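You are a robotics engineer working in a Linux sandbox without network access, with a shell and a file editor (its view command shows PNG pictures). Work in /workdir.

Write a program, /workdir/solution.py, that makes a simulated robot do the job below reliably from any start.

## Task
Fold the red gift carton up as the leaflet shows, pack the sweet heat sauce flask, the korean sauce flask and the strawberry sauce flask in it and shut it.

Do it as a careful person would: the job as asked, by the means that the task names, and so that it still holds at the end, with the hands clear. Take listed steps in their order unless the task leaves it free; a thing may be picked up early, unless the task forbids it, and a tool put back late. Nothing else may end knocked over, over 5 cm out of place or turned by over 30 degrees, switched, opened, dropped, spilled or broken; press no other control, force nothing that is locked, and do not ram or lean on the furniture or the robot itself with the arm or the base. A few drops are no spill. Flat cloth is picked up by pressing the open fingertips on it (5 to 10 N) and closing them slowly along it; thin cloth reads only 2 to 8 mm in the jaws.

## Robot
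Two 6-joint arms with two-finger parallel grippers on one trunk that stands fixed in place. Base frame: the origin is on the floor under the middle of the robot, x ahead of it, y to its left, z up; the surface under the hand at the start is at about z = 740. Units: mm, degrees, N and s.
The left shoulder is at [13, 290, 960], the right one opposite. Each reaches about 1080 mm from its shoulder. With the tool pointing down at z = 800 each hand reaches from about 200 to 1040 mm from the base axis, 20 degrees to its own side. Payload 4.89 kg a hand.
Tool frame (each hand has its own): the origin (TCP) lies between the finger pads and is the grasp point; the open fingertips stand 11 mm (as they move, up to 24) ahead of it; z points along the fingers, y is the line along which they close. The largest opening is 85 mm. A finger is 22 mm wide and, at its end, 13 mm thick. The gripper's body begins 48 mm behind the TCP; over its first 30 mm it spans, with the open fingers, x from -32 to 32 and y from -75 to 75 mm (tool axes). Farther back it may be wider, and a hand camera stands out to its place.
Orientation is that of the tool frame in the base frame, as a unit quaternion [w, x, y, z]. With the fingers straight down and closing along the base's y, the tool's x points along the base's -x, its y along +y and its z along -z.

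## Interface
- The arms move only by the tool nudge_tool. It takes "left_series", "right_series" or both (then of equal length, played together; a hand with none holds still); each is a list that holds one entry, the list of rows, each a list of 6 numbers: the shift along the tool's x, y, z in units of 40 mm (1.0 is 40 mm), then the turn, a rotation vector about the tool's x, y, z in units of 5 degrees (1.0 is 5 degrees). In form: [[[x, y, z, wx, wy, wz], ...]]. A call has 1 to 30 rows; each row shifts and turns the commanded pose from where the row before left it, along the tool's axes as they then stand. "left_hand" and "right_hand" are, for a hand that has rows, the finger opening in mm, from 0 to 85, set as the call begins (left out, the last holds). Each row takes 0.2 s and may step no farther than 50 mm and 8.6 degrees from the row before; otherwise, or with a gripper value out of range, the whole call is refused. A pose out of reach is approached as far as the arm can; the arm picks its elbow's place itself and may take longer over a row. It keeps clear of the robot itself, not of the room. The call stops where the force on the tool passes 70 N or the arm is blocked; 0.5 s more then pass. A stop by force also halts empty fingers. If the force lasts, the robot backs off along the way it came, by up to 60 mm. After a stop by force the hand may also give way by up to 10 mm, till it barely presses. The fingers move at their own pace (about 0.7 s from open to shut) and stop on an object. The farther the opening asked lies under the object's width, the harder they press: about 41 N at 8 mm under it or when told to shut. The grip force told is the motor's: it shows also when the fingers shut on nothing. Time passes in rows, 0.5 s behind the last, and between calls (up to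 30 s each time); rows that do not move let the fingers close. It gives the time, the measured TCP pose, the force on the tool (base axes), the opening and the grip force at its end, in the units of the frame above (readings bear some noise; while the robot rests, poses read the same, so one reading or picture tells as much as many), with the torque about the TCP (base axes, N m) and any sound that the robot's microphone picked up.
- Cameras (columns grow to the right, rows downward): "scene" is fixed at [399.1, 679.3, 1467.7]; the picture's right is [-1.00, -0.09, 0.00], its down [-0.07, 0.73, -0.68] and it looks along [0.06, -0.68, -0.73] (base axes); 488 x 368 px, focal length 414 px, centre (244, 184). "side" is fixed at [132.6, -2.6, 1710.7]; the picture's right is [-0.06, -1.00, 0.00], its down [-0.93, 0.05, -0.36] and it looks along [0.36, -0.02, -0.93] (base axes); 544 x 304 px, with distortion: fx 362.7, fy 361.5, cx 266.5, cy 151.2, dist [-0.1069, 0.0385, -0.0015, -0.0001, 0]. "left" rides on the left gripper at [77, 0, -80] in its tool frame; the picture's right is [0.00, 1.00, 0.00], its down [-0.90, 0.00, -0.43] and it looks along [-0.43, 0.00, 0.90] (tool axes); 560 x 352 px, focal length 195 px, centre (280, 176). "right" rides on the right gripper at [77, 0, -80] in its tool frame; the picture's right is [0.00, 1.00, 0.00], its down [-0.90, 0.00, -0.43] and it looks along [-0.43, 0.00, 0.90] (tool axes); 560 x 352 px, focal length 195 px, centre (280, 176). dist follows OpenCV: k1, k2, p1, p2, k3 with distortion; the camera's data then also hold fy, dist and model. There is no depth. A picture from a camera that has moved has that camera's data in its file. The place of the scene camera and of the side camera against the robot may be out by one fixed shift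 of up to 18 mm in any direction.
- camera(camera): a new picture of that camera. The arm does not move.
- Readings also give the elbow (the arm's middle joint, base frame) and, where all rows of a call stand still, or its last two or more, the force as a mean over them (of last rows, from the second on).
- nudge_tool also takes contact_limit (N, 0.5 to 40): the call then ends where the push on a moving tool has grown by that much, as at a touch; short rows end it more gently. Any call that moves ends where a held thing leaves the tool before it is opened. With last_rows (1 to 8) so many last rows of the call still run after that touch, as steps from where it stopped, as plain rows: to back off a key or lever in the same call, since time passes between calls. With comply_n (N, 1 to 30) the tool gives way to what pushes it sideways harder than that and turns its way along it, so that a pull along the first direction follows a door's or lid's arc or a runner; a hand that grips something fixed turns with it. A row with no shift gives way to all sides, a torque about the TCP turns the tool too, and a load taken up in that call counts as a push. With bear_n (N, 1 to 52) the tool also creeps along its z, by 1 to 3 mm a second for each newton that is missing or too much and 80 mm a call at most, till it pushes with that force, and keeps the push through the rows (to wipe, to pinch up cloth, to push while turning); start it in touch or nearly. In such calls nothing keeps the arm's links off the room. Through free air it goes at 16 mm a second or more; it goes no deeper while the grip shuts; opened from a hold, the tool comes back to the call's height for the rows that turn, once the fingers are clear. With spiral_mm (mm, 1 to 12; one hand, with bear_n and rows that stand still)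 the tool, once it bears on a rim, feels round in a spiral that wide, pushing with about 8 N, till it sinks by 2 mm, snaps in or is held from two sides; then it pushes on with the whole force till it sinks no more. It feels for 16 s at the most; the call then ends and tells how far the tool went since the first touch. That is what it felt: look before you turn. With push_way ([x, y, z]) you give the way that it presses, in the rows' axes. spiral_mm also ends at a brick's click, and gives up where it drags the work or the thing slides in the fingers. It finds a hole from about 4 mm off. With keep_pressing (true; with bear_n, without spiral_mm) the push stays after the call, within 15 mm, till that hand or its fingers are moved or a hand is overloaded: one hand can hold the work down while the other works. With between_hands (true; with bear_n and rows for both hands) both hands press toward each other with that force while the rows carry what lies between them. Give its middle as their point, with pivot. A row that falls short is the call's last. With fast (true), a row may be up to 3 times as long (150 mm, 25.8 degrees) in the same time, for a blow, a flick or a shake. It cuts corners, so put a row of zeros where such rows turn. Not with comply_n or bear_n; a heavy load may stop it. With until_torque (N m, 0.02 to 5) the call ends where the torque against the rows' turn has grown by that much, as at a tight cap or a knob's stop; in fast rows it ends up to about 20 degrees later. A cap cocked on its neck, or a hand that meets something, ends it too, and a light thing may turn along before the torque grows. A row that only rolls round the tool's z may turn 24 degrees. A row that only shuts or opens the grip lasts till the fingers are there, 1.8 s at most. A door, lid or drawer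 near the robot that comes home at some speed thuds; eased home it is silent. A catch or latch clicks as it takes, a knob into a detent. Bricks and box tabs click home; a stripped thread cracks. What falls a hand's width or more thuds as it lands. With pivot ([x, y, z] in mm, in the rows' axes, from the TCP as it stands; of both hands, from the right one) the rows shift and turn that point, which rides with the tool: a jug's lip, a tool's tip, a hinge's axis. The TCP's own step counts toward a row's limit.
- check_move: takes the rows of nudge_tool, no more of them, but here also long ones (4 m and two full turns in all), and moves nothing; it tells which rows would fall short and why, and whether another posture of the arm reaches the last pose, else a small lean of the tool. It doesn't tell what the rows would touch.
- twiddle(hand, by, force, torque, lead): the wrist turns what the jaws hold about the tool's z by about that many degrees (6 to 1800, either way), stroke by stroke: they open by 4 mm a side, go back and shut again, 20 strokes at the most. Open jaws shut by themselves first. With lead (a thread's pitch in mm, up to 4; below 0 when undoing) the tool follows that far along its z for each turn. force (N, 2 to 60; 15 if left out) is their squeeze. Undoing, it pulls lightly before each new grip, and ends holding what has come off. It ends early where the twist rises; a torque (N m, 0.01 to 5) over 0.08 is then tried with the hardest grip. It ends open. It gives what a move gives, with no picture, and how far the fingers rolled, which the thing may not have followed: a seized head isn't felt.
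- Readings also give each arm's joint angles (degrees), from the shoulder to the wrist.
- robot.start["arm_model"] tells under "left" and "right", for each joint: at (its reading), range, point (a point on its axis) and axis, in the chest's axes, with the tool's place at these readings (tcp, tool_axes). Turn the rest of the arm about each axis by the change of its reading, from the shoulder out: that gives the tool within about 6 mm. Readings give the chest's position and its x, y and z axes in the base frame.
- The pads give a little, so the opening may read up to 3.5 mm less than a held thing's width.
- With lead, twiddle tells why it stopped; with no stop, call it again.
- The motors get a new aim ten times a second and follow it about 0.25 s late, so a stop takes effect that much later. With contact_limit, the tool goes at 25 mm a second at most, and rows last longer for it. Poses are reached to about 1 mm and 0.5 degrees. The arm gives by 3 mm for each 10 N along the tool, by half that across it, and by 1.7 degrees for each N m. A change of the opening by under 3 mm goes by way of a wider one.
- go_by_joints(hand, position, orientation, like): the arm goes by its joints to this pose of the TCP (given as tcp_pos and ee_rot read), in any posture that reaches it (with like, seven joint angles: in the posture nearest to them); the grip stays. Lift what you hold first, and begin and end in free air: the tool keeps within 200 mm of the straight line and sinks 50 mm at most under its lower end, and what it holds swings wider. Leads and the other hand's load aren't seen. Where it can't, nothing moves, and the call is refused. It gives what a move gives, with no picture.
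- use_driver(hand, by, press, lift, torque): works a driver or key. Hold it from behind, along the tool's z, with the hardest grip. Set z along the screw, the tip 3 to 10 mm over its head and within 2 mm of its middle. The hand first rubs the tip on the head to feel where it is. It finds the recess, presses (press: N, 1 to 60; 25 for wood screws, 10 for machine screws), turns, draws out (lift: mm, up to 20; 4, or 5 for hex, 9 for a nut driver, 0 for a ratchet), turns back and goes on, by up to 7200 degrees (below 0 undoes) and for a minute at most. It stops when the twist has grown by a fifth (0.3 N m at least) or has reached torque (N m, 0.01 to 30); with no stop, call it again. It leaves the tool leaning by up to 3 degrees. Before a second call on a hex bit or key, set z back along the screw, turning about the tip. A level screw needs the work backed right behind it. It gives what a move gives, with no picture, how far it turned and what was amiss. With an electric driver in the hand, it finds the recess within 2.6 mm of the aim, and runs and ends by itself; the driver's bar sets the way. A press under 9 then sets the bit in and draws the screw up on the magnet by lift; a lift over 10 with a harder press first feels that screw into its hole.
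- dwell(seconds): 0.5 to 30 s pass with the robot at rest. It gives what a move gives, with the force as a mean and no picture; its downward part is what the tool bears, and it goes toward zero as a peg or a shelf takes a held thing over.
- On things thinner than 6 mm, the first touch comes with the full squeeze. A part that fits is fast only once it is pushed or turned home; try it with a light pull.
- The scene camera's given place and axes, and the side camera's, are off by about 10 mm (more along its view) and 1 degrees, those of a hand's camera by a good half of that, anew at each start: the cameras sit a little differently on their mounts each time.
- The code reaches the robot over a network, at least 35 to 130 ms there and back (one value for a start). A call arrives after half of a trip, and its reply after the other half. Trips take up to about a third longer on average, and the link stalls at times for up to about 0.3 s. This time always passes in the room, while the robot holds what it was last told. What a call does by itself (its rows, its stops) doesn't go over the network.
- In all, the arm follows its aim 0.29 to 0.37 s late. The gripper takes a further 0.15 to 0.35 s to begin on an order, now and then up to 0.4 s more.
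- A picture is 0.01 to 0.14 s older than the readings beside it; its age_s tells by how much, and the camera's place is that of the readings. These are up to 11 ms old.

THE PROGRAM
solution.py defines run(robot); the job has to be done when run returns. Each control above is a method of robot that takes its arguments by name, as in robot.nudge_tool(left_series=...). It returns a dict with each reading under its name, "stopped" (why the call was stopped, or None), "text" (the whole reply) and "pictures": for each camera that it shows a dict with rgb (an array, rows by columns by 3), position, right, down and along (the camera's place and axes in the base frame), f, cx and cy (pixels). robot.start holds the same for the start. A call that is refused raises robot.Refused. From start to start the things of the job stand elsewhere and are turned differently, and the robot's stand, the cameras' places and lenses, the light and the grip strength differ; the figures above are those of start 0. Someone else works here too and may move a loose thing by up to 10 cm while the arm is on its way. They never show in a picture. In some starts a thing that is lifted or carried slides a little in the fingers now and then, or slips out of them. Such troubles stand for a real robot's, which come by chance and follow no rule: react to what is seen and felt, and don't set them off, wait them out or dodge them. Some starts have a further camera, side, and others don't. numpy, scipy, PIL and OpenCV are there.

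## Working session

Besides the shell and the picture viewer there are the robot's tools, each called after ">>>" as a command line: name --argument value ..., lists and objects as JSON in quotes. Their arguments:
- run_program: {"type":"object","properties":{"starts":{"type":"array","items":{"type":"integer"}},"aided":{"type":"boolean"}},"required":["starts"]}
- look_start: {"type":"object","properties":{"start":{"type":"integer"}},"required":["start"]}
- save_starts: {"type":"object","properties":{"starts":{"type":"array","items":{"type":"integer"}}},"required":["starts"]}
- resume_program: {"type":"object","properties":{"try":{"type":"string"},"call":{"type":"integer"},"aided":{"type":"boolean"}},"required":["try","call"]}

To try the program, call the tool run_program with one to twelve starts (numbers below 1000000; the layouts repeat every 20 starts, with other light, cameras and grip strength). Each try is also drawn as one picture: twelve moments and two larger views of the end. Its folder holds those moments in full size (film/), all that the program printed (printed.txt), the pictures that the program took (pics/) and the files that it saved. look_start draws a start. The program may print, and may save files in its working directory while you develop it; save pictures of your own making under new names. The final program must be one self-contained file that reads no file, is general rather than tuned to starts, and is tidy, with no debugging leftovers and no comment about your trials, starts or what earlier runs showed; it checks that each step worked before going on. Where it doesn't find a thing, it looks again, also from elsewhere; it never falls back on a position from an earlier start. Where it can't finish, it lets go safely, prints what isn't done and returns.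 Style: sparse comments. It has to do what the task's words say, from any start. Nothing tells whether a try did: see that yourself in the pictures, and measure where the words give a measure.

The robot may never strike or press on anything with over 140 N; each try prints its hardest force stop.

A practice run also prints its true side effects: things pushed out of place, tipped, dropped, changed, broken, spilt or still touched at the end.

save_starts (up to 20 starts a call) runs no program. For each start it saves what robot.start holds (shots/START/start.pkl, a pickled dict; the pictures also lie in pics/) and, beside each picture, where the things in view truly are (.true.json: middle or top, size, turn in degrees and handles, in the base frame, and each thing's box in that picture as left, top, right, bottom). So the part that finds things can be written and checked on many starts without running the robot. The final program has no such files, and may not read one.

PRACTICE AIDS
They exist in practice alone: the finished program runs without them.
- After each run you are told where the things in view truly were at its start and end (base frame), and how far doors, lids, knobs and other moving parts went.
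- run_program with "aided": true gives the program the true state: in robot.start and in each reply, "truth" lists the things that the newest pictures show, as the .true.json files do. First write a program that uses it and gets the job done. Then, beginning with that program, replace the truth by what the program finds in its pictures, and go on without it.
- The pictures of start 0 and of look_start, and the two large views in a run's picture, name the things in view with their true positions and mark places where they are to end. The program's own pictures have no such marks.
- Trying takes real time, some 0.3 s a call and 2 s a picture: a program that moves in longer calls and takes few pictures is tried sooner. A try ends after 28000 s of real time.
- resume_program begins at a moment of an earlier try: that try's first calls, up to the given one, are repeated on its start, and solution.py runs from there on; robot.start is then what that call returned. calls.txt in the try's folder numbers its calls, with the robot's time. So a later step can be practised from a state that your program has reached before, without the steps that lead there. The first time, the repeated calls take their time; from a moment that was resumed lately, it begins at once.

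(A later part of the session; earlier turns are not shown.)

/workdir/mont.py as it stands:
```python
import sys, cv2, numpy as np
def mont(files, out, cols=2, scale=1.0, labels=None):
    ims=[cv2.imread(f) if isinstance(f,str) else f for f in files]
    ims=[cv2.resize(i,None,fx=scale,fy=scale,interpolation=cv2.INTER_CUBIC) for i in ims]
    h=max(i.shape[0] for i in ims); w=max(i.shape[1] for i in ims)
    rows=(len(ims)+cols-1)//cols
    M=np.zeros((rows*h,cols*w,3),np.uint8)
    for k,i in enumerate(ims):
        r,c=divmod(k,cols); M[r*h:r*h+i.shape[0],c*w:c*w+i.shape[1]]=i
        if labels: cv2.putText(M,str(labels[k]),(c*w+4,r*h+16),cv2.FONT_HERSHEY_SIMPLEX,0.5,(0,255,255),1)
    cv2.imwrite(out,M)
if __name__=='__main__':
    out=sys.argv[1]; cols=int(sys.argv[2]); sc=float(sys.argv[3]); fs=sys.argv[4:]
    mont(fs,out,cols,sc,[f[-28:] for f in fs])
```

View /workdir/v/a.png

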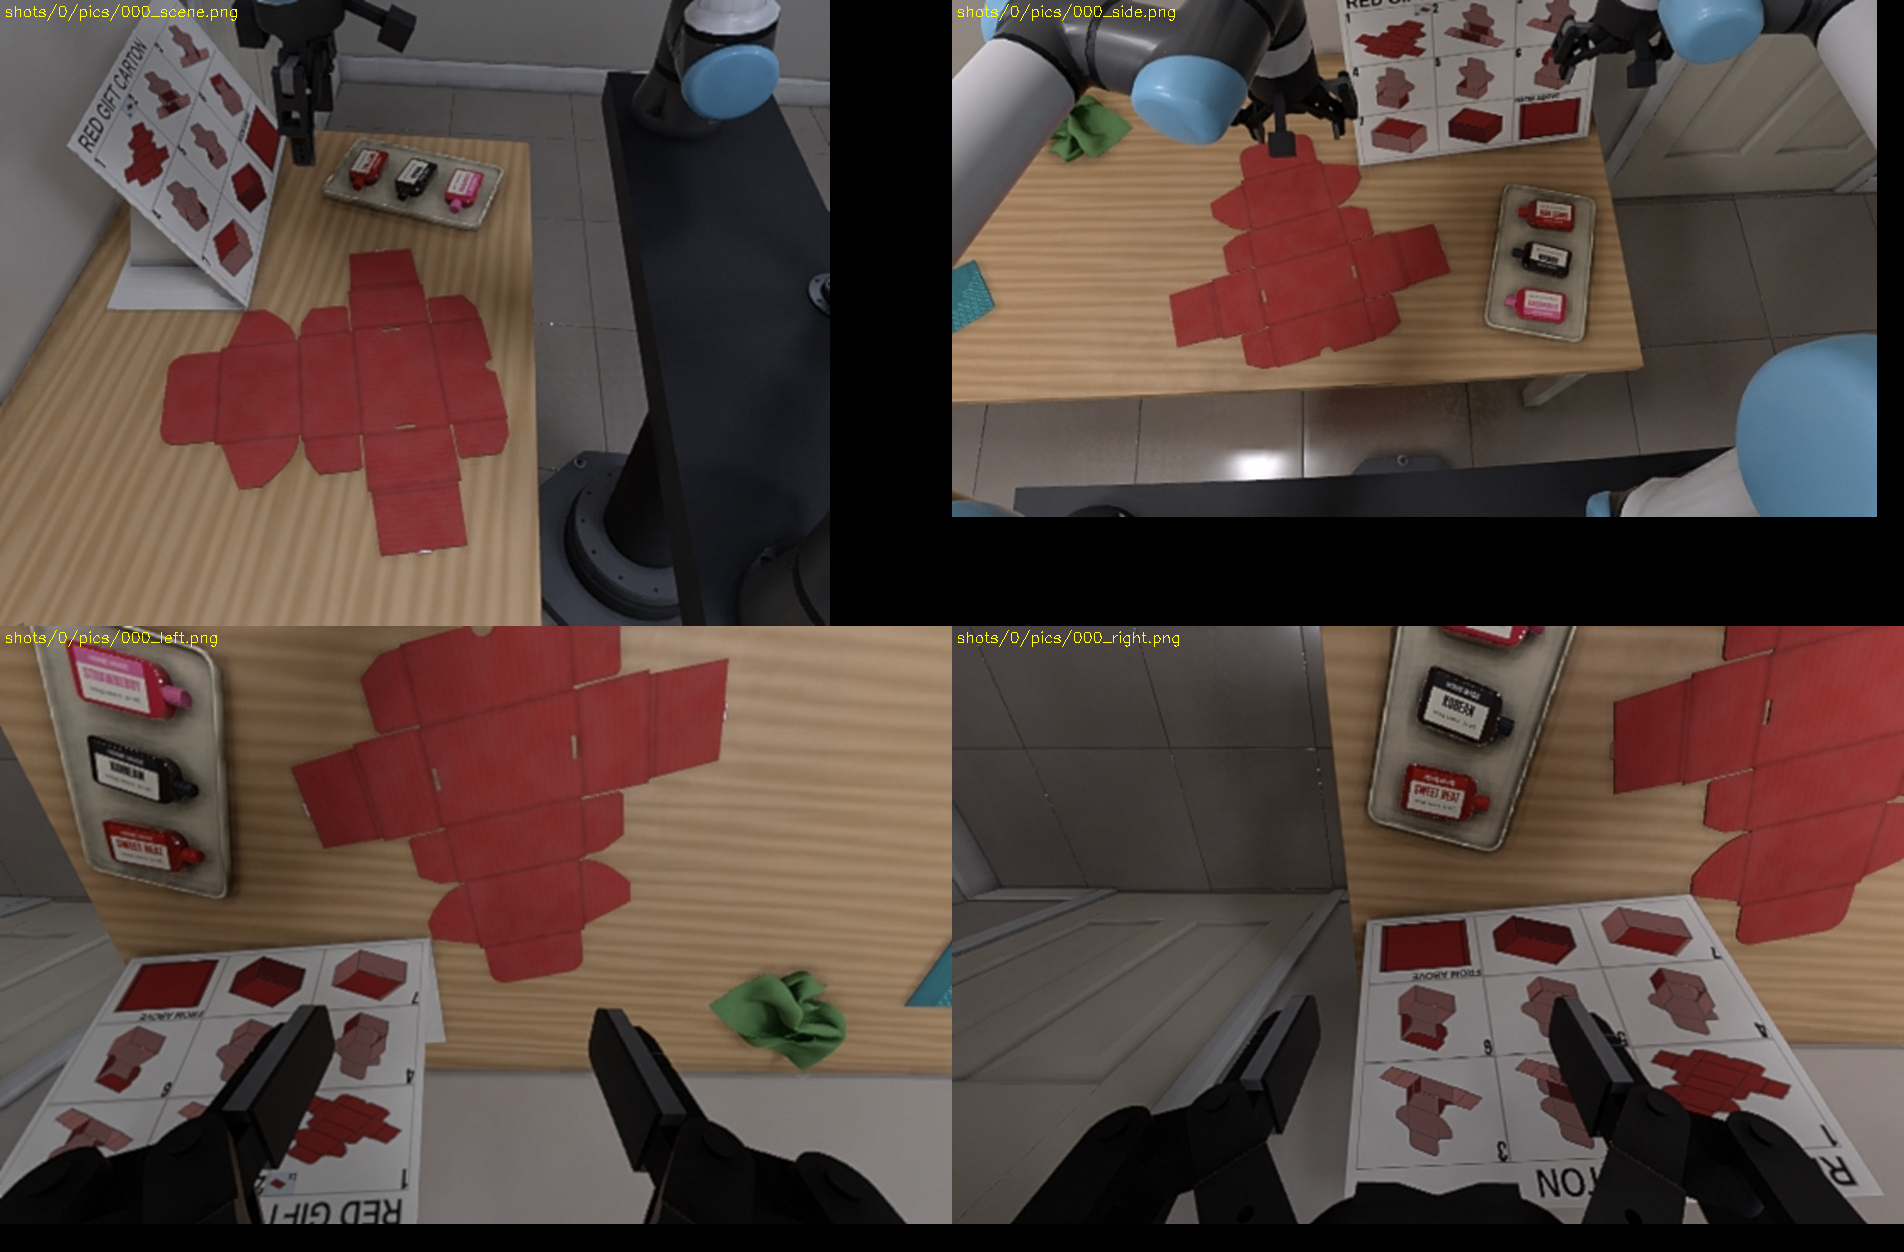

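View /workdir/v/b.png

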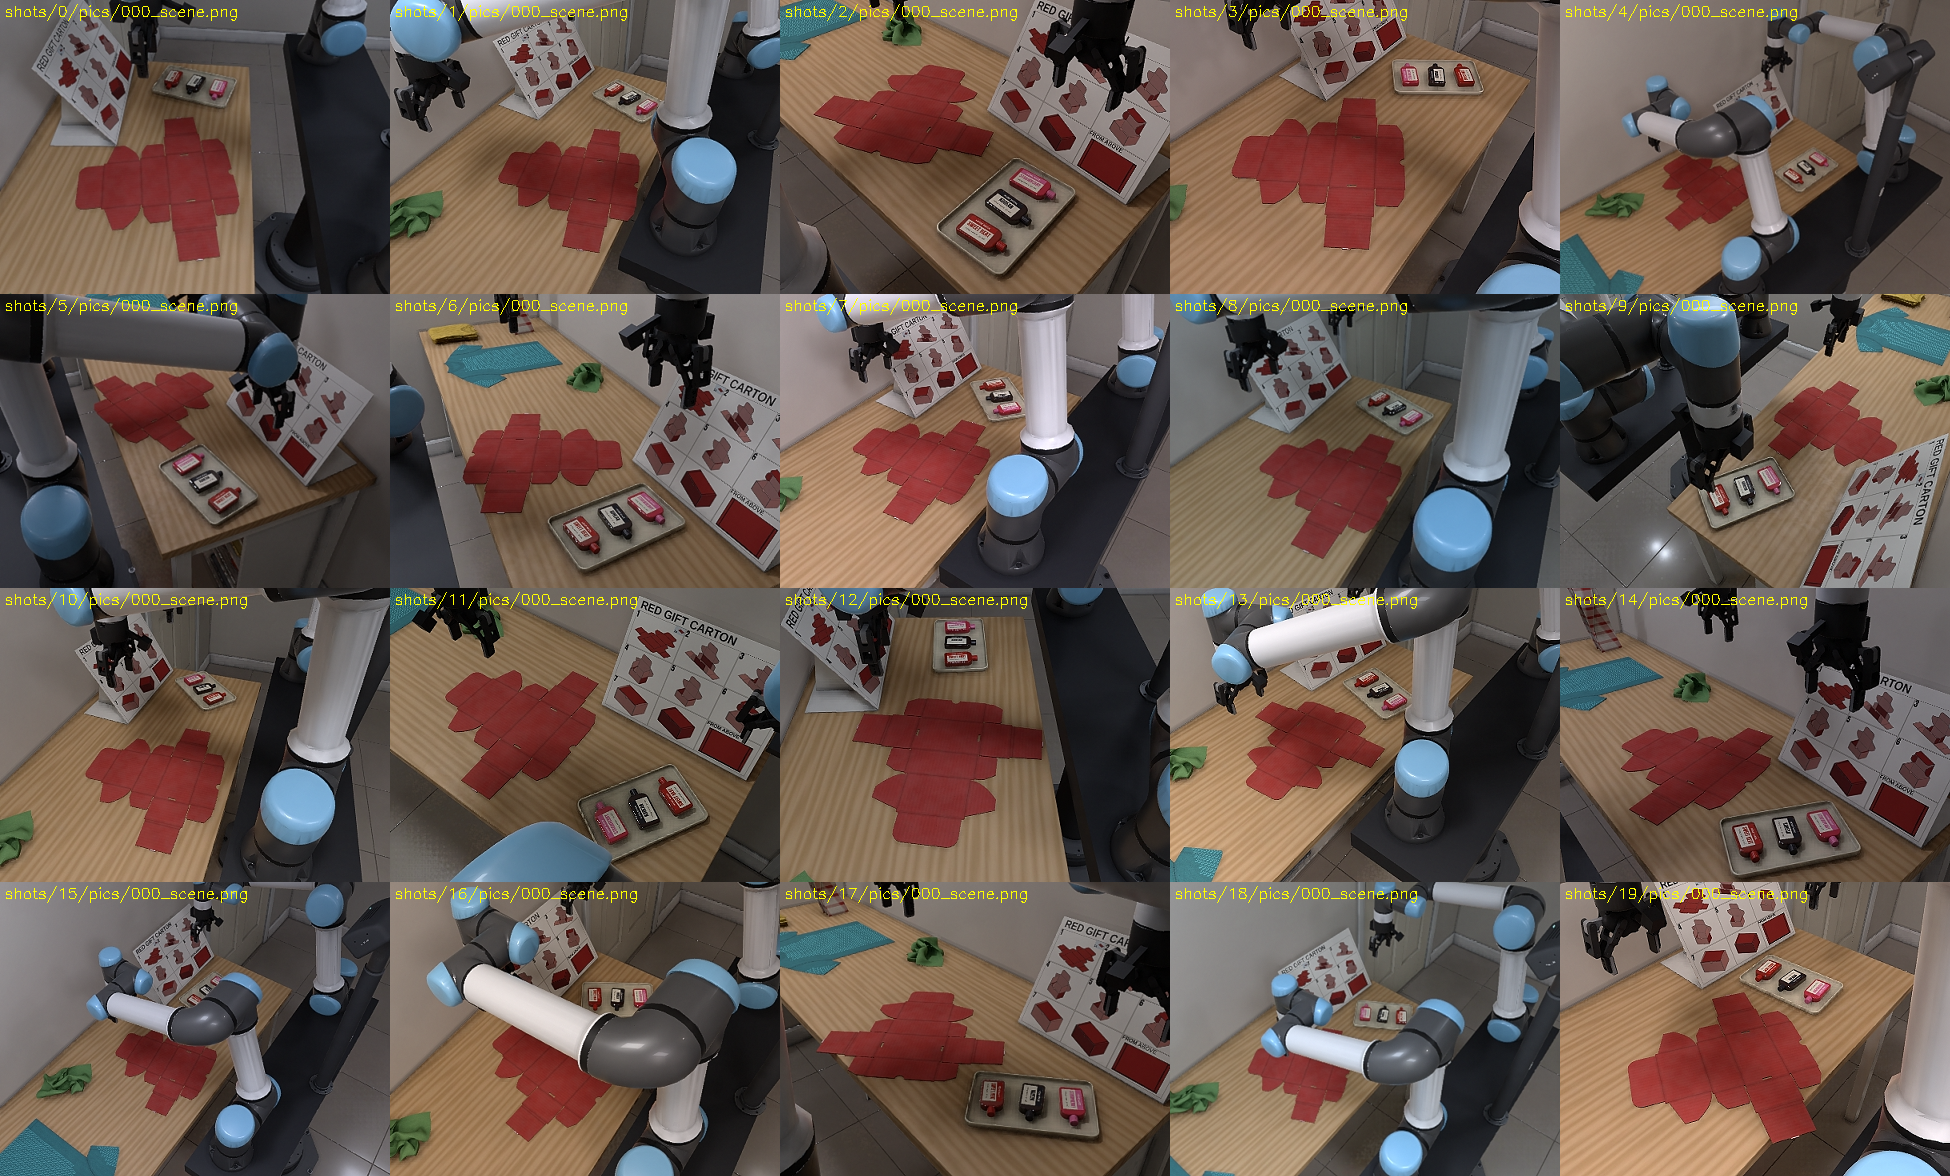

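```bash
cd /workdir; cat > tr.py <<'E'
import json,glob,pickle
def truth(s):
    T={}
    for f in glob.glob(f'shots/{s}/pics/*.true.json'):
        for t in json.load(open(f))['things']: T[t['name']]=t
    return T
E
python3 -c "
from tr import *
names=set()
for s in range(20):
    T=truth(s); names|=set(T)
    d=pickle.load(open(f'shots/{s}/start.pkl','rb'))
    g=lambda n:(T[n]['centre'],T[n]['yaw']) if n in T else None
    print(s,'C',g('red gift carton'),T['red gift carton']['size'],'tray',g('cream flask tray'),'leaf',g('gift carton leaflet'), list(d['pictures']))
    print('     ',[g(n+' sauce flask') for n in ('sweet heat','korean','strawberry')], T['korean sauce flask']['size'], d['left_tcp_pos'], d['right_tcp_pos'], d['chest position'])
print(names)
"
```

```text
0 C ([472.0, 132.0, 741.0], -77.0) [166.0, 103.0, 3.0] tray ([489.0, -257.0, 747.0], 76.0) leaf ([803.0, -158.0, 873.0], -85.0) ['scene', 'right', 'left', 'side']
      [([569.0, -274.0, 752.0], 79.0), ([490.0, -254.0, 752.0], 72.0), ([410.0, -234.0, 752.0], 78.0)] [98.0, 50.0, 17.0] [552.1, 96.9, 1072.7] [625.0, -289.5, 1065.1] [-0.0, -0.0, 959.8]
1 C ([325.0, 329.0, 741.0], -74.0) [166.0, 103.0, 3.0] tray ([386.0, -95.0, 747.0], 71.0) leaf ([717.0, -50.0, 873.0], -93.0) ['scene', 'right', 'left', 'side']
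      [([464.0, -120.0, 752.0], 74.0), ([387.0, -93.0, 752.0], 67.0), ([309.0, -66.0, 752.0], 73.0)] [98.0, 50.0, 17.0] [574.6, 558.2, 1048.6] [560.3, -14.6, 1076.5] [-0.0, 0.1, 959.9]
2 C ([500.0, 128.0, 741.0], -65.0) [166.0, 103.0, 3.0] tray ([476.0, -253.0, 747.0], -86.0) leaf None ['scene', 'right', 'left', 'side']
      [([395.0, -262.0, 752.0], -83.0), ([476.0, -256.0, 752.0], -90.0), ([558.0, -250.0, 752.0], -84.0)] [98.0, 50.0, 17.0] [534.7, 168.0, 1016.8] [548.0, -324.2, 1026.7] [0.1, -0.1, 959.9]
3 C ([487.0, 180.0, 741.0], -56.0) [166.0, 103.0, 3.0] tray ([486.0, -228.0, 747.0], -54.0) leaf ([775.0, -158.0, 873.0], -91.0) ['scene', 'right', 'left', 'side']
      [([422.0, -279.0, 752.0], -51.0), ([488.0, -230.0, 752.0], -58.0), ([554.0, -182.0, 752.0], -52.0)] [98.0, 50.0, 17.0] [663.2, 218.6, 1039.4] [598.8, -283.7, 974.2] [-0.3, -0.1, 960.1]
4 C ([505.0, 191.0, 741.0], -86.0) [166.0, 103.0, 3.0] tray None leaf ([692.0, -199.0, 873.0], -81.0) ['scene', 'right', 'left', 'side']
      [([334.0, -119.0, 752.0], -178.0), ([332.0, -201.0, 752.0], 175.0), ([331.0, -283.0, 752.0], -179.0)] [98.0, 50.0, 17.0] [654.8, 289.1, 978.7] [650.6, -289.5, 1062.6] [-0.1, -0.0, 960.1]
5 C ([364.0, 150.0, 741.0], -72.0) [166.0, 103.0, 3.0] tray ([439.0, -235.0, 747.0], 14.0) leaf None ['scene', 'right', 'left', 'side']
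      [([462.0, -314.0, 752.0], 17.0), ([442.0, -235.0, 752.0], 10.0), ([422.0, -155.0, 752.0], 16.0)] [98.0, 50.0, 17.0] [581.2, 163.3, 991.6] [536.9, -328.2, 1035.1] [0.2, 0.0, 960.0]
6 C ([379.0, 310.0, 741.0], -115.0) [166.0, 103.0, 3.0] tray ([497.0, -41.0, 747.0], -85.0) leaf ([764.0, -52.0, 873.0], -85.0) ['scene', 'right', 'left', 'side']
      [([416.0, -50.0, 752.0], -82.0), ([497.0, -43.0, 752.0], -89.0), ([579.0, -37.0, 752.0], -83.0)] [98.0, 50.0, 17.0] [423.4, 419.8, 1064.2] [552.0, -98.7, 1072.4] [0.2, 0.1, 960.0]
7 C ([403.0, 247.0, 741.0], -81.0) [166.0, 103.0, 3.0] tray None leaf ([716.0, -97.0, 873.0], -89.0) ['scene', 'right', 'left', 'side']
      [([509.0, -207.0, 752.0], 54.0), ([445.0, -155.0, 752.0], 47.0), ([381.0, -103.0, 752.0], 53.0)] [98.0, 50.0, 17.0] [600.0, 265.4, 1002.3] [606.5, -153.0, 1071.8] [0.0, 0.1, 959.9]
8 C ([375.0, 238.0, 741.0], -86.0) [166.0, 103.0, 3.0] tray ([424.0, -144.0, 747.0], 72.0) leaf ([779.0, -61.0, 873.0], -89.0) ['scene', 'right', 'left', 'side']
      [([503.0, -167.0, 752.0], 75.0), ([425.0, -142.0, 752.0], 68.0), ([347.0, -116.0, 752.0], 74.0)] [98.0, 50.0, 17.0] [576.3, 289.8, 1060.1] [685.5, -228.7, 975.1] [0.2, 0.1, 959.9]
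9 C ([538.0, 138.0, 741.0], -97.0) [166.0, 103.0, 3.0] tray None leaf None ['scene', 'right', 'left', 'side']
      [([468.0, -344.0, 752.0], -28.0), ([510.0, -274.0, 752.0], -35.0), ([553.0, -204.0, 752.0], -29.0)] [98.0, 50.0, 17.0] [534.9, 167.6, 1018.2] [569.6, -399.5, 1068.9] [-0.1, -0.0, 959.9]
10 C ([353.0, 234.0, 741.0], -86.0) [166.0, 103.0, 3.0] tray ([423.0, -254.0, 747.0], -132.0) leaf ([712.0, -159.0, 873.0], -92.0) ['scene', 'right', 'left', 'side']
      [([360.0, -201.0, 752.0], -129.0), ([421.0, -256.0, 752.0], -136.0), ([482.0, -311.0, 752.0], -130.0)] [98.0, 50.0, 17.0] [533.2, 173.0, 1029.8] [523.6, -199.8, 1063.0] [-0.1, 0.2, 959.8]
11 C ([671.0, 186.0, 741.0], 1.0) [166.0, 103.0, 3.0] tray ([624.0, -168.0, 747.0], 60.0) leaf None ['scene', 'right', 'left', 'side']
      [([697.0, -207.0, 752.0], 63.0), ([626.0, -166.0, 752.0], 56.0), ([555.0, -125.0, 752.0], 62.0)] [98.0, 50.0, 17.0] [589.0, 242.8, 1055.4] [700.2, -339.0, 1037.9] [-0.0, 0.1, 959.9]
12 C ([439.0, 84.0, 741.0], -8.0) [166.0, 103.0, 3.0] tray ([416.0, -286.0, 747.0], -178.0) leaf None ['scene', 'right', 'left', 'side']
      [([411.0, -204.0, 752.0], -175.0), ([413.0, -286.0, 752.0], 178.0), ([416.0, -368.0, 752.0], -176.0)] [98.0, 50.0, 17.0] [549.1, 113.0, 1010.6] [513.1, -368.1, 1062.9] [-0.1, -0.0, 960.0]
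13 C ([514.0, 301.0, 741.0], 8.0) [166.0, 103.0, 3.0] tray ([472.0, 12.0, 747.0], 75.0) leaf ([752.0, -62.0, 873.0], -95.0) ['scene', 'right', 'left', 'side']
      [([552.0, -7.0, 752.0], 78.0), ([473.0, 14.0, 752.0], 71.0), ([393.0, 36.0, 752.0], 77.0)] [98.0, 50.0, 17.0] [553.2, 504.0, 992.1] [560.3, -15.8, 1067.1] [-0.1, -0.0, 959.9]
14 C ([530.0, 227.0, 741.0], 15.0) [166.0, 103.0, 3.0] tray ([507.0, -85.0, 747.0], -116.0) leaf ([785.0, -70.0, 873.0], -90.0) ['scene', 'right', 'left', 'side']
      [([432.0, -52.0, 752.0], -113.0), ([505.0, -88.0, 752.0], -120.0), ([579.0, -124.0, 752.0], -114.0)] [98.0, 50.0, 17.0] [663.4, 352.0, 1044.9] [543.4, -138.2, 1072.2] [0.1, -0.1, 960.0]
15 C ([432.0, 209.0, 741.0], -79.0) [166.0, 103.0, 3.0] tray ([564.0, -195.0, 747.0], 172.0) leaf ([785.0, -220.0, 873.0], -90.0) ['scene', 'right', 'left', 'side']
      [([573.0, -113.0, 752.0], 175.0), ([561.0, -194.0, 752.0], 168.0), ([549.0, -275.0, 752.0], 174.0)] [98.0, 50.0, 17.0] [653.5, 265.4, 990.9] [635.3, -243.5, 1032.7] [0.1, 0.1, 960.0]
16 C ([417.0, 197.0, 741.0], -96.0) [166.0, 103.0, 3.0] tray ([449.0, -165.0, 747.0], 121.0) leaf ([727.0, -109.0, 873.0], -92.0) ['scene', 'right', 'left', 'side']
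      [([518.0, -120.0, 752.0], 124.0), ([448.0, -162.0, 752.0], 117.0), ([377.0, -205.0, 752.0], 123.0)] [98.0, 50.0, 17.0] [591.7, 250.7, 1080.0] [646.6, -210.4, 1051.1] [-0.1, -0.2, 960.0]
17 C ([507.0, 86.0, 741.0], -47.0) [166.0, 103.0, 3.0] tray ([582.0, -249.0, 747.0], -139.0) leaf None ['scene', 'right', 'left', 'side']
      [([526.0, -189.0, 752.0], -136.0), ([580.0, -251.0, 752.0], -143.0), ([633.0, -313.0, 752.0], -137.0)] [98.0, 50.0, 17.0] [542.0, 142.8, 1074.0] [606.8, -412.6, 1018.5] [0.0, -0.0, 959.9]
18 C ([575.0, 229.0, 741.0], -63.0) [166.0, 103.0, 3.0] tray ([552.0, -183.0, 747.0], -59.0) leaf None ['scene', 'right', 'left', 'side']
      [([484.0, -228.0, 752.0], -56.0), ([554.0, -185.0, 752.0], -63.0), ([624.0, -142.0, 752.0], -57.0)] [98.0, 50.0, 17.0] [568.3, 326.5, 1009.0] [617.6, -235.6, 1059.2] [-0.2, -0.1, 959.9]
19 C ([464.0, 153.0, 741.0], -31.0) [166.0, 103.0, 3.0] tray ([565.0, -119.0, 747.0], 94.0) leaf ([824.0, -151.0, 873.0], -92.0) ['scene', 'right', 'left', 'side']
      [([646.0, -111.0, 752.0], 97.0), ([565.0, -116.0, 752.0], 90.0), ([483.0, -122.0, 752.0], 96.0)] [98.0, 50.0, 17.0] [612.0, 318.7, 1024.4] [530.3, -182.0, 984.2] [-0.1, 0.0, 959.8]
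{'cream flask tray', 'red gift carton right wall top', 'red gift carton left wall top', 'sweet heat sauce flask', 'gift carton leaflet', 'red gift carton left outer wall', 'red gift carton right lid wing', 'red gift carton right outer wall', 'red gift carton left inner wall', 'red gift carton inside', 'red gift carton', 'green napkin', 'red gift carton lid', 'red gift carton right inner wall', 'korean sauce flask', 'red gift carton left back ear', 'red gift carton front wall', 'red gift carton left lid wing', 'strawberry sauce flask', 'red gift carton back wall', 'red gift carton left front ear', 'red gift carton right back ear', 'red gift carton right front ear', 'red gift carton tuck flap'}
```

```bash
cd /workdir; python3 -c "
from tr import *
import numpy as np
P={}
for s in range(20):
    T=truth(s); c=T['red gift carton']; a=np.radians(c['yaw'])
    R=np.array([[np.cos(a),np.sin(a),0],[-np.sin(a),np.cos(a),0],[0,0,1]])
    for n,t in T.items():
        if n.startswith('red gift carton '):
            for k in ('centre','pivot','top'):
                if k in t: P.setdefault((n,k),[]).append(R@(np.array(t[k])-c['centre']))
            if 'handles' in t: P.setdefault((n,'h'),[]).append(R@(np.array(t['handles'][0])-c['centre']))
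            if 'axis' in t: P.setdefault((n,'ax'),[]).append(R@(np.array(t['axis'])))
            if 'shut_open' in t: P.setdefault((n,'so'),[]).append(t['shut_open']+[t['now']])
for k in sorted(P): print(k,len(P[k]),np.round(np.mean(P[k],0),2),np.round(np.std(P[k],0),1))
"
cat > lib0.py <<'E'
import numpy as np, cv2
from scipy.spatial.transform import Rotation as Rot
def quat2R(q): return Rot.from_quat([q[1],q[2],q[3],q[0]]).as_matrix()
def R2quat(R):
    q=Rot.from_matrix(R).as_quat(); return [float(q[3]),float(q[0]),float(q[1]),float(q[2])]
def rows_to(p0,R0,p1,R1,step=45,astep=8.0):
    w=Rot.from_matrix(R0.T@R1).as_rotvec()
    n=int(max(1,np.ceil(np.linalg.norm(p1-p0)/step),np.ceil(np.degrees(np.linalg.norm(w))/astep)))
    rows=[];R=R0
    for i in range(n):
        rows.append([float(v) for v in np.r_[R.T@(p1-p0)/n/40,np.degrees(w)/n/5]])
        R=R@Rot.from_rotvec(w/n).as_matrix()
    return rows
E
cat > solution.py <<'E'
import numpy as np, cv2
from scipy.spatial.transform import Rotation as Rot
def quat2R(q): return Rot.from_quat([q[1],q[2],q[3],q[0]]).as_matrix()
def rows_to(p0,R0,p1,R1,step=45,astep=8.0):
    w=Rot.from_matrix(R0.T@R1).as_rotvec()
    n=int(max(1,np.ceil(np.linalg.norm(p1-p0)/step),np.ceil(np.degrees(np.linalg.norm(w))/astep)))
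    rows=[];R=R0
    for i in range(n):
        rows.append([float(v) for v in np.r_[R.T@(p1-p0)/n/40,np.degrees(w)/n/5]])
        R=R@Rot.from_rotvec(w/n).as_matrix()
    return rows
DOWN=np.diag([-1.,1,-1])
def run(robot):
    st=[robot.start]
    print(dir(robot))
    def go(h,p,R,**k):
        r=st[0]
        rows=rows_to(np.array(r[h+'_tcp_pos']),quat2R(r[h+'_ee_rot']),np.array(p,float),R)
        r=robot.nudge_tool(**{h+'_series':[rows]},**k)
        st[0]=r
        print(h,p,r[h+'_tcp_pos'],r['stopped'],list(r['pictures']),r['time'])
        return r
    r=go('left',[552,300,1072],DOWN)
    print(r['text'])
    print({k:v for k,v in r.items() if k not in('text','pictures')})
    # leaflet
    n=np.array([-0.8,-0.07,0.6]); n/=np.linalg.norm(n)
    up=np.array([0.6,0.05,0.8]); up-=n*(up@n); up/=np.linalg.norm(up)
    rt=np.cross(up,n)
    c=np.array([803,-158,873.])
    R=Rot.from_euler('y',-15,degrees=True).as_matrix()@DOWN
    for j in (1,0,-1):
        for i in (-1,0,1):
            tgt=c+rt*i*135+up*(j*95)
            cam=tgt+np.array([-0.66,0,0.75])*190
            p=cam-R@np.array([77,0,-80])+np.array([15,0,0])
            go('right',p,R)
            r=robot.camera(camera='right')
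    print(r['text'])
    print({k:v for k,v in r.items() if k not in('text','pictures')})
    go('right',[550,-300,1072],DOWN)
    for p in ([500,132,950],[600,170,880],[480,132,830],[520,0,830],[460,280,830],[400,120,830],[560,160,830],[680,180,830]):
        go('left',p,DOWN); robot.camera(camera='left')
E
```

```text
('red gift carton back wall', 'ax') 20 [1. 0. 0.] [0. 0. 0.]
('red gift carton back wall', 'centre') 20 [-4.000e-02  8.706e+01  0.000e+00] [0.5 0.3 0. ]
('red gift carton back wall', 'pivot') 20 [-0.08 51.47  0.  ] [0.4 0.4 0. ]
('red gift carton back wall', 'so') 20 [90.  0.  0.] [0. 0. 0.]
('red gift carton front wall', 'ax') 7 [-1.  0.  0.] [0. 0. 0.]
('red gift carton front wall', 'centre') 7 [-7.000e-02 -8.683e+01  0.000e+00] [0.4 0.3 0. ]
('red gift carton front wall', 'pivot') 7 [-3.000e-02 -5.167e+01  0.000e+00] [0.2 0.2 0. ]
('red gift carton front wall', 'so') 7 [90.  0.  0.] [0. 0. 0.]
('red gift carton inside', 'top') 20 [-0.01  4.05  2.  ] [0.4 0.3 0. ]
('red gift carton left back ear', 'ax') 19 [-0.  1.  0.] [0. 0. 0.]
('red gift carton left back ear', 'centre') 19 [-102.74   85.52    0.  ] [0.5 0.6 0. ]
('red gift carton left back ear', 'h') 19 [-119.34   81.72    0.  ] [0.5 0.6 0. ]
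('red gift carton left back ear', 'pivot') 19 [-79.82  87.8    0.  ] [0.6 0.6 0. ]
('red gift carton left back ear', 'so') 19 [90.  0.  0.] [0. 0. 0.]
('red gift carton left front ear', 'ax') 5 [-0.  1.  0.] [0. 0. 0.]
('red gift carton left front ear', 'centre') 5 [-102.65  -85.67    0.  ] [0.4 0.8 0. ]
('red gift carton left front ear', 'h') 5 [-119.28  -81.83    0.  ] [0.2 0.4 0. ]
('red gift carton left front ear', 'pivot') 5 [-79.88 -87.98   0.  ] [0.4 0.5 0. ]
('red gift carton left front ear', 'so') 5 [90.  0.  0.] [0. 0. 0.]
('red gift carton left inner wall', 'ax') 5 [-0.  1.  0.] [0. 0. 0.]
('red gift carton left inner wall', 'centre') 5 [-195.86   -0.58    0.  ] [0.4 0.3 0. ]
('red gift carton left inner wall', 'h') 5 [-223.12   -0.76    0.  ] [0.3 0.7 0. ]
('red gift carton left inner wall', 'pivot') 5 [-161.12   -0.24    0.  ] [0.3 0.5 0. ]
('red gift carton left inner wall', 'so') 5 [90.  0.  0.] [0. 0. 0.]
('red gift carton left lid wing', 'ax') 16 [-0.  1.  0.] [0. 0. 0.]
('red gift carton left lid wing', 'centre') 16 [-97.86 171.63   0.  ] [0.8 0.5 0. ]
('red gift carton left lid wing', 'h') 16 [-125.95  180.58    0.  ] [0.9 0.7 0. ]
('red gift carton left lid wing', 'pivot') 16 [-71.92 170.73   0.  ] [0.8 0.5 0. ]
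('red gift carton left lid wing', 'so') 16 [90.  0.  0.] [0. 0. 0.]
('red gift carton left outer wall', 'ax') 11 [-0.  1.  0.] [0. 0. 0.]
('red gift carton left outer wall', 'centre') 11 [-1.1901e+02 -7.0000e-02  0.0000e+00] [0.3 0.6 0. ]
('red gift carton left outer wall', 'pivot') 11 [-8.336e+01 -3.000e-02  0.000e+00] [0.2 0.4 0. ]
('red gift carton left outer wall', 'so') 11 [90.  0.  0.] [0. 0. 0.]
('red gift carton left wall top', 'ax') 9 [-0.  1.  0.] [0. 0. 0.]
('red gift carton left wall top', 'centre') 9 [-158.06   -0.27    0.  ] [0.4 0.5 0. ]
('red gift carton left wall top', 'pivot') 9 [-154.08   -0.28    0.  ] [0.2 0.7 0. ]
('red gift carton left wall top', 'so') 9 [90.  0.  0.] [0. 0. 0.]
('red gift carton lid', 'ax') 20 [1. 0. 0.] [0. 0. 0.]
('red gift carton lid', 'centre') 20 [2.0000e-02 1.7236e+02 0.0000e+00] [0.8 0.4 0. ]
('red gift carton lid', 'pivot') 20 [2.0000e-02 1.2246e+02 0.0000e+00] [0.7 0.4 0. ]
('red gift carton lid', 'so') 20 [90.  0.  0.] [0. 0. 0.]
('red gift carton right back ear', 'ax') 18 [ 0. -1.  0.] [0. 0. 0.]
('red gift carton right back ear', 'centre') 18 [102.65  85.54   0.  ] [0.5 0.6 0. ]
('red gift carton right back ear', 'h') 18 [119.31  81.79   0.  ] [0.5 0.6 0. ]
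('red gift carton right back ear', 'pivot') 18 [79.96 87.68  0.  ] [0.5 0.6 0. ]
('red gift carton right back ear', 'so') 18 [90.  0.  0.] [0. 0. 0.]
('red gift carton right front ear', 'ax') 5 [ 0. -1.  0.] [0. 0. 0.]
('red gift carton right front ear', 'centre') 5 [102.59 -85.14   0.  ] [0.4 0.4 0. ]
('red gift carton right front ear', 'h') 5 [119.56 -81.73   0.  ] [0.5 0.4 0. ]
('red gift carton right front ear', 'pivot') 5 [ 79.97 -87.69   0.  ] [0.4 0.3 0. ]
('red gift carton right front ear', 'so') 5 [90.  0.  0.] [0. 0. 0.]
('red gift carton right inner wall', 'ax') 6 [ 0. -1.  0.] [0. 0. 0.]
('red gift carton right inner wall', 'centre') 6 [1.9548e+02 1.8000e-01 0.0000e+00] [0.4 0.8 0. ]
('red gift carton right inner wall', 'h') 6 [ 2.231e+02 -6.000e-02  0.000e+00] [0.3 1.1 0. ]
('red gift carton right inner wall', 'pivot') 6 [ 1.611e+02 -1.500e-01  0.000e+00] [0.4 0.7 0. ]
('red gift carton right inner wall', 'so') 6 [90.  0.  0.] [0. 0. 0.]
('red gift carton right lid wing', 'ax') 15 [ 0. -1.  0.] [0. 0. 0.]
('red gift carton right lid wing', 'centre') 15 [ 97.92 171.48   0.  ] [0.9 0.6 0. ]
('red gift carton right lid wing', 'h') 15 [126.13 180.53   0.  ] [0.8 0.7 0. ]
('red gift carton right lid wing', 'pivot') 15 [ 71.98 170.82   0.  ] [0.8 0.6 0. ]
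('red gift carton right lid wing', 'so') 15 [90.  0.  0.] [0. 0. 0.]
('red gift carton right outer wall', 'ax') 12 [-0. -1.  0.] [0. 0. 0.]
('red gift carton right outer wall', 'centre') 12 [119.03  -0.21   0.  ] [0.2 0.5 0. ]
('red gift carton right outer wall', 'pivot') 12 [83.34 -0.34  0.  ] [0.4 0.4 0. ]
('red gift carton right outer wall', 'so') 12 [90.  0.  0.] [0. 0. 0.]
('red gift carton right wall top', 'ax') 9 [-0. -1.  0.] [0. 0. 0.]
('red gift carton right wall top', 'centre') 9 [157.81  -0.51   0.  ] [0.5 0.6 0. ]
('red gift carton right wall top', 'pivot') 9 [154.14  -0.41   0.  ] [0.4 0.6 0. ]
('red gift carton right wall top', 'so') 9 [90.  0.  0.] [0. 0. 0.]
('red gift carton tuck flap', 'ax') 12 [1. 0. 0.] [0. 0. 0.]
('red gift carton tuck flap', 'centre') 12 [-5.0000e-02  2.5408e+02  0.0000e+00] [1.2 0.4 0. ]
('red gift carton tuck flap', 'h') 12 [1.0000e-02 2.7833e+02 0.0000e+00] [1.5 0.4 0. ]
('red gift carton tuck flap', 'pivot') 12 [7.000e-02 2.221e+02 0.000e+00] [1.  0.5 0. ]
('red gift carton tuck flap', 'so') 12 [90.  0.  0.] [0. 0. 0.]
```

>>> run_program --starts '[0]' --aided true

```text
start 0: the program ran to its end; ended at 39 s after 36 calls; force stops 0; side effects: none; picture: runs/002_start0/film.png
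truly, at the start (base frame, mm): red gift carton middle [472.0, 132.0, 741.0], turned -77.0 degrees; sweet heat sauce flask middle [569.0, -274.0, 752.0], turned 79.0 degrees; red gift carton inside top [476.0, 133.0, 743.0], turned -77.0 degrees; korean sauce flask middle [490.0, -254.0, 752.0], turned 72.0 degrees; strawberry sauce flask middle [410.0, -234.0, 752.0], turned 78.0 degrees; gift carton leaflet middle [803.0, -158.0, 873.0], turned -85.0 degrees; red gift carton right back ear middle [578.0, 52.0, 741.0], turned to 0.0 degrees (shut 90.0, open 0.0); red gift carton back wall middle [557.0, 152.0, 741.0], turned to -0.0 degrees (shut 90.0, open 0.0); red gift carton right outer wall middle [499.0, 16.0, 741.0], turned to 0.0 degrees (shut 90.0, open 0.0); red gift carton right lid wing middle [661.0, 76.0, 741.0], turned to 0.0 degrees (shut 90.0, open 0.0); red gift carton lid middle [640.0, 171.0, 741.0], turned to -0.0 degrees (shut 90.0, open 0.0); cream flask tray middle [489.0, -257.0, 747.0], turned 76.0 degrees; red gift carton right wall top middle [507.0, -21.0, 741.0], turned to -0.0 degrees (shut 90.0, open 0.0); red gift carton left back ear middle [532.0, 252.0, 741.0], turned to 0.0 degrees (shut 90.0, open 0.0); red gift carton right inner wall middle [516.0, -58.0, 741.0], turned to -0.0 degrees (shut 90.0, open 0.0); red gift carton right front ear middle [412.0, 13.0, 741.0], turned to -0.0 degrees (shut 90.0, open 0.0)
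truly, at the end (base frame, mm): red gift carton middle [472.0, 132.0, 741.0], turned -77.0 degrees; sweet heat sauce flask middle [569.0, -274.0, 752.0], turned 79.0 degrees; red gift carton inside top [476.0, 133.0, 743.0], turned -77.0 degrees; korean sauce flask middle [490.0, -254.0, 752.0], turned 72.0 degrees; strawberry sauce flask middle [410.0, -234.0, 752.0], turned 78.0 degrees; red gift carton tuck flap middle [719.0, 190.0, 741.0], turned to -0.0 degrees (shut 90.0, open 0.0); red gift carton lid middle [640.0, 171.0, 741.0], turned to -0.0 degrees (shut 90.0, open 0.0); red gift carton right lid wing middle [661.0, 76.0, 741.0], turned to 0.0 degrees (shut 90.0, open 0.0); red gift carton left lid wing middle [617.0, 267.0, 741.0], turned to 0.0 degrees (shut 90.0, open 0.0); red gift carton back wall middle [557.0, 152.0, 741.0], turned to -0.0 degrees (shut 90.0, open 0.0); red gift carton right back ear middle [578.0, 52.0, 741.0], turned to 0.0 degrees (shut 90.0, open 0.0); red gift carton left back ear middle [532.0, 252.0, 741.0], turned to 0.0 degrees (shut 90.0, open 0.0); red gift carton right outer wall middle [499.0, 16.0, 741.0], turned to 0.0 degrees (shut 90.0, open 0.0); red gift carton left outer wall middle [445.0, 248.0, 741.0], turned to 0.0 degrees (shut 90.0, open 0.0); red gift carton right wall top middle [507.0, -21.0, 741.0], turned to -0.0 degrees (shut 90.0, open 0.0); red gift carton left wall top middle [436.0, 286.0, 741.0], turned to -0.0 degrees (shut 90.0, open 0.0)
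truly, parts that move: red gift carton right back ear turns from 90 (shut) to 0 (open) degrees: 0 at the start, 0 to 0 on the way, 0 at the end; red gift carton back wall turns from 90 (shut) to 0 (open) degrees: -0 at the start, -0 to -0 on the way, -0 at the end; red gift carton right outer wall turns from 90 (shut) to 0 (open) degrees: 0 at the start, 0 to 0 on the way, 0 at the end; red gift carton right lid wing turns from 90 (shut) to 0 (open) degrees: 0 at the start, 0 to 0 on the way, 0 at the end; red gift carton lid turns from 90 (shut) to 0 (open) degrees: -0 at the start, -0 to -0 on the way, -0 at the end; red gift carton right wall top turns from 90 (shut) to 0 (open) degrees: -0 at the start, -0 to -0 on the way, -0 at the end; red gift carton left back ear turns from 90 (shut) to 0 (open) degrees: 0 at the start, 0 to 0 on the way, 0 at the end; red gift carton right inner wall turns from 90 (shut) to 0 (open) degrees: -0 at the start, -0 to -0 on the way, -0 at the end
 747.0], 'size': [160.0, 260.0, 14.0], 'yaw': 76.0, 'tilt': 0, 'foot_top_z': [740.0, 754.0]}, {'name': 'red gift carton left back ear', 'centre': [532.0, 252.0, 741.0], 'handles': [[524.0, 267.0, 741.0]], 'moves': 'turns', 'axis': [0.97, 0.23, 0.0], 'pivot': [539.0, 230.0, 741.0], 'now': 0.0, 'shut_open': [90.0, 0.0]}, {'name': 'red gift carton left lid wing', 'centre': [617.0, 267.0, 741.0], 'handles': [[619.0, 296.0, 741.0]], 'moves': 'turns', 'axis': [0.97, 0.23, 0.0], 'pivot': [622.0, 241.0, 741.0], 'now': 0.0, 'shut_open': [90.0, 0.0]}, {'name': 'red gift carton left wall top', 'centre': [436.0, 286.0, 741.0], 'moves': 'turns', 'axis': [0.97, 0.23, 0.0], 'pivot': [437.0, 283.0, 741.0], 'now': -0.0, 'shut_open': [90.0, 0.0]}, {'name': 'red gift carton left outer wall', 'centre': [445.0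, 248.0, 741.0], 'moves': 'turns', 'axis': [0.97, 0.23, 0.0], 'pivot': [453.0, 213.0, 741.0], 'now': 0.0, 'shut_open': [90.0, 0.0]}, {'name': 'red gift carton left inner wall', 'centre': [427.0, 323.0, 741.0], 'handles': [[421.0, 350.0, 741.0]], 'moves': 'turns', 'axis': [0.97, 0.23, 0.0], 'pivot': [435.0, 289.0, 741.0], 'now': -0.0, 'shut_open': [90.0, 0.0]}, {'name': 'red gift carton right inner wall', 'centre': [516.0, -58.0, 741.0], 'handles': [[522.0, -85.0, 741.0]], 'moves': 'turns', 'axis': [-0.97, -0.23, 0.0], 'pivot': [508.0, -25.0, 741.0], 'now': -0.0, 'shut_open': [90.0, 0.0]}, {'name': 'red gift carton back wall', 'centre': [557.0, 152.0, 741.0], 'moves': 'turns', 'axis': [0.23, -0.97, 0.0], 'pivot': [522.0, 144.0, 741.0], 'now': -0.0, 'shut_open': [90.0, 0.0]}, {'name': 'red gift carton lid', 'centre': [640.0, 171.0, 741.0], 'moves': 'turns', 'axis': [0.23, -0.97, 0.0], 'pivot': [591.0, 160.0, 741.0], 'now': -0.0, 'shut_open': [90.0, 0.0]}, {'name': 'red gift carton tuck flap', 'centre': [719.0, 190.0, 741.0], 'handles': [[743.0, 195.0, 741.0]], 'moves': 'turns', 'axis': [0.23, -0.97, 0.0], 'pivot': [688.0, 183.0, 741.0], 'now': -0.0, 'shut_open': [90.0, 0.0]}]}
right [550, -300, 1072] [549.9, -301.5, 1073.8] None [] 25.2
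left [500, 132, 950] [496.2, 131.5, 950.2] None [] 27.0
left [600, 170, 880] [600.5, 169.1, 879.0] None [] 28.5
left [480, 132, 830] [483.4, 130.1, 829.8] None [] 30.2
left [520, 0, 830] [519.0, -0.3, 829.4] None [] 31.9
left [460, 280, 830] [457.7, 279.0, 829.3] None [] 34.2
left [400, 120, 830] [399.2, 122.8, 827.6] None [] 36.0
left [560, 160, 830] [558.2, 159.4, 829.9] None [] 37.7
left [680, 180, 830] [683.4, 176.6, 831.1] None [] 39.1
```

```bash
cd /workdir; ls runs/002_start0 runs/002_start0/pics | head -70; cut -c1-700 runs/002_start0/printed.txt | head -70; cat runs/002_start0/calls.txt | cut -c1-200| head
```

```text
runs/002_start0:
calls.txt
film
film.png
pics
printed.txt
solution.py

runs/002_start0/pics:
000_left.json
000_left.png
000_right.json
000_right.png
000_scene.json
000_scene.png
000_side.json
000_side.png
003_right.json
003_right.png
006_right.json
006_right.png
008_right.json
008_right.png
010_right.json
010_right.png
013_right.json
013_right.png
015_right.json
015_right.png
017_right.json
017_right.png
020_right.json
020_right.png
022_right.json
022_right.png
026_left.json
026_left.png
028_left.json
028_left.png
030_left.json
030_left.png
033_left.json
033_left.png
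035_left.json
035_left.png
038_left.json
038_left.png
040_left.json
040_left.png
042_left.json
042_left.png
['Refused', '__class__', '__delattr__', '__dict__', '__dir__', '__doc__', '__eq__', '__firstlineno__', '__format__', '__ge__', '__getattr__', '__getattribute__', '__getstate__', '__gt__', '__hash__', '__init__', '__init_subclass__', '__le__', '__lt__', '__module__', '__ne__', '__new__', '__reduce__', '__reduce_ex__', '__repr__', '__setattr__', '__sizeof__', '__static_attributes__', '__str__', '__subclasshook__', '__weakref__', '_answer', '_n', 'start']
left [552, 300, 1072] [554.6, 303.1, 1074.6] None [] 1.8
time: 1.8
left_tcp_pos: [554.6, 303.1, 1074.6]
left_ee_rot: [0.0, 0.0, 1.0, -0.002]
left_force: [0.6, 0.0, -0.3]
left_ft_torque: [-0.01, -0.04, -0.01]
left_finger_gap: 85.3
left_grip_force: 0.1
left_joint angles: [-2.1, 0.5, 0.0, 99.5, 100.0, 89.8, -2.1]
left_elbow: [61.8, 413.8, 1383.7]
right_tcp_pos: [625.1, -289.3, 1065.1]
right_ee_rot: [0.0, 0.0, 1.0, 0.0]
right_force: [-0.4, 0.3, -0.2]
right_ft_torque: [0.01, 0.02, 0.01]
right_finger_gap: 85.3
right_grip_force: 0.1
right_joint angles: [-0.4, 10.6, 0.0, 89.7, 100.4, 90.0, -0.4]
right_elbow: [137.7, -413.4, 1377.3]
left joints allow a turn about the tool's z of: [170.0, -170.0]
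chest position: [-0.0, 0.1, 959.8]
chest axes: [[1.0, 0.0001, 0.0], [-0.0001, 1.0, -0.0001], [0.0, 0.0001, 1.0]]
{'stopped': None, 'time': 1.8, 'left_tcp_pos': [554.6, 303.1, 1074.6], 'left_ee_rot': [0.0, 0.0, 1.0, -0.002], 'left_force': [0.6, 0.0, -0.3], 'left_ft_torque': [-0.01, -0.04, -0.01], 'left_finger_gap': 85.3, 'left_grip_force': 0.1, 'left_joint angles': [-2.1, 0.5, 0.0, 99.5, 100.0, 89.8, -2.1], 'left_elbow': [61.8, 413.8, 1383.7], 'right_tcp_pos': [625.1, -289.3, 1065.1], 'right_ee_rot': [0.0, 0.0, 1.0, 0.0], 'right_force': [-0.4, 0.3, -0.2], 'right_ft_torque': [0.01, 0.02, 0.01], 'right_finger_gap': 85.3, 'right_grip_force': 0.1, 'right_joint angles': [-0.4, 10.6, 0.0, 89.7, 100.4, 90.0, -0.4], 'right_elbow': [137.7, -413.4, 1377.3], "left joints allow a turn about the tool's z of": [170.0
right [ 832.77938742  -18.77577506 1034.52792687] [833.8, -20.2, 1034.8] None [] 4.2
right [ 844.34666737 -153.2790303  1034.25892035] [842.6, -150.0, 1029.5] None [] 6.6
right [ 855.91394732 -287.78228554 1033.98991384] [857.7, -288.6, 1038.6] None [] 8.3
right [776.11453228 -23.49674476 958.42400688] [770.9, -24.6, 958.8] None [] 11.5
right [ 787.68181223 -158.          958.15500037] [789.4, -158.4, 961.3] None [] 13.9
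right [ 799.24909218 -292.50325524  957.88599386] [799.3, -291.1, 960.2] None [] 15.4
right [719.44967714 -28.21771446 882.3200869 ] [722.1, -30.2, 875.7] None [] 18.6
right [ 731.01695709 -162.7209697   882.05108038] [729.0, -160.4, 882.6] None [] 20.1
right [ 742.58423704 -297.22422494  881.78207387] [745.0, -297.8, 881.2] None [] 22.7
taken
{'stopped': None, 'taken': '', 'truth': [{'name': 'red gift carton', 'centre': [472.0, 132.0, 741.0], 'size': [166.0, 103.0, 3.0], 'yaw': -77.0, 'tilt': 0, 'foot_top_z': [740.0, 743.0]}, {'name': 'sweet heat sauce flask', 'centre': [569.0, -274.0, 752.0], 'size': [98.0, 50.0, 17.0], 'yaw': 79.0, 'tilt': 0, 'foot_top_z': [744.0, 761.0]}, {'name': 'red gift carton inside', 'top': [476.0, 133.0, 743.0], 'size': [122.0, 76.0], 'yaw': -77.0}, {'name': 'korean sauce flask', 'centre': [490.0, -254.0, 752.0], 'size': [98.0, 50.0, 17.0], 'yaw': 72.0, 'tilt': 0, 'foot_top_z': [744.0, 761.0]}, {'name': 'strawberry sauce flask', 'centre': [410.0, -234.0, 752.0], 'size': [98.0, 50.0, 17.0], 'yaw': 78.0, 
right [550, -300, 1072] [549.9, -301.5, 1073.8] None [] 25.2
left [500, 132, 950] [496.2, 131.5, 950.2] None [] 27.0
left [600, 170, 880] [600.5, 169.1, 879.0] None [] 28.5
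left [480, 132, 830] [483.4, 130.1, 829.8] None [] 30.2
left [520, 0, 830] [519.0, -0.3, 829.4] None [] 31.9
left [460, 280, 830] [457.7, 279.0, 829.3] None [] 34.2
left [400, 120, 830] [399.2, 122.8, 827.6] None [] 36.0
left [560, 160, 830] [558.2, 159.4, 829.9] None [] 37.7
left [680, 180, 830] [683.4, 176.6, 831.1] None [] 39.1
1 1.8 s nudge_tool
2 4.2 s nudge_tool
3 4.3 s camera
4 6.6 s nudge_tool
5 6.8 s camera
6 8.3 s nudge_tool
7 8.4 s camera
8 11.5 s nudge_tool
9 11.6 s camera
10 13.9 s nudge_tool
```

```bash
cd /workdir; P=runs/002_start0/pics; python3 - <<'E'
import cv2,glob
from mont import mont
fs=sorted(glob.glob('runs/002_start0/pics/0[0-2]*_right.png'))[1:]
ims=[cv2.rotate(cv2.imread(f),cv2.ROTATE_180)[80:,100:460] for f in fs]
mont(ims,'v/a.png',3,1.8)
fs=sorted(glob.glob('runs/002_start0/pics/0*_left.png'))[1:]
mont(fs,'v/b.png',3,1.15)
E
```

```text
(no output)
```

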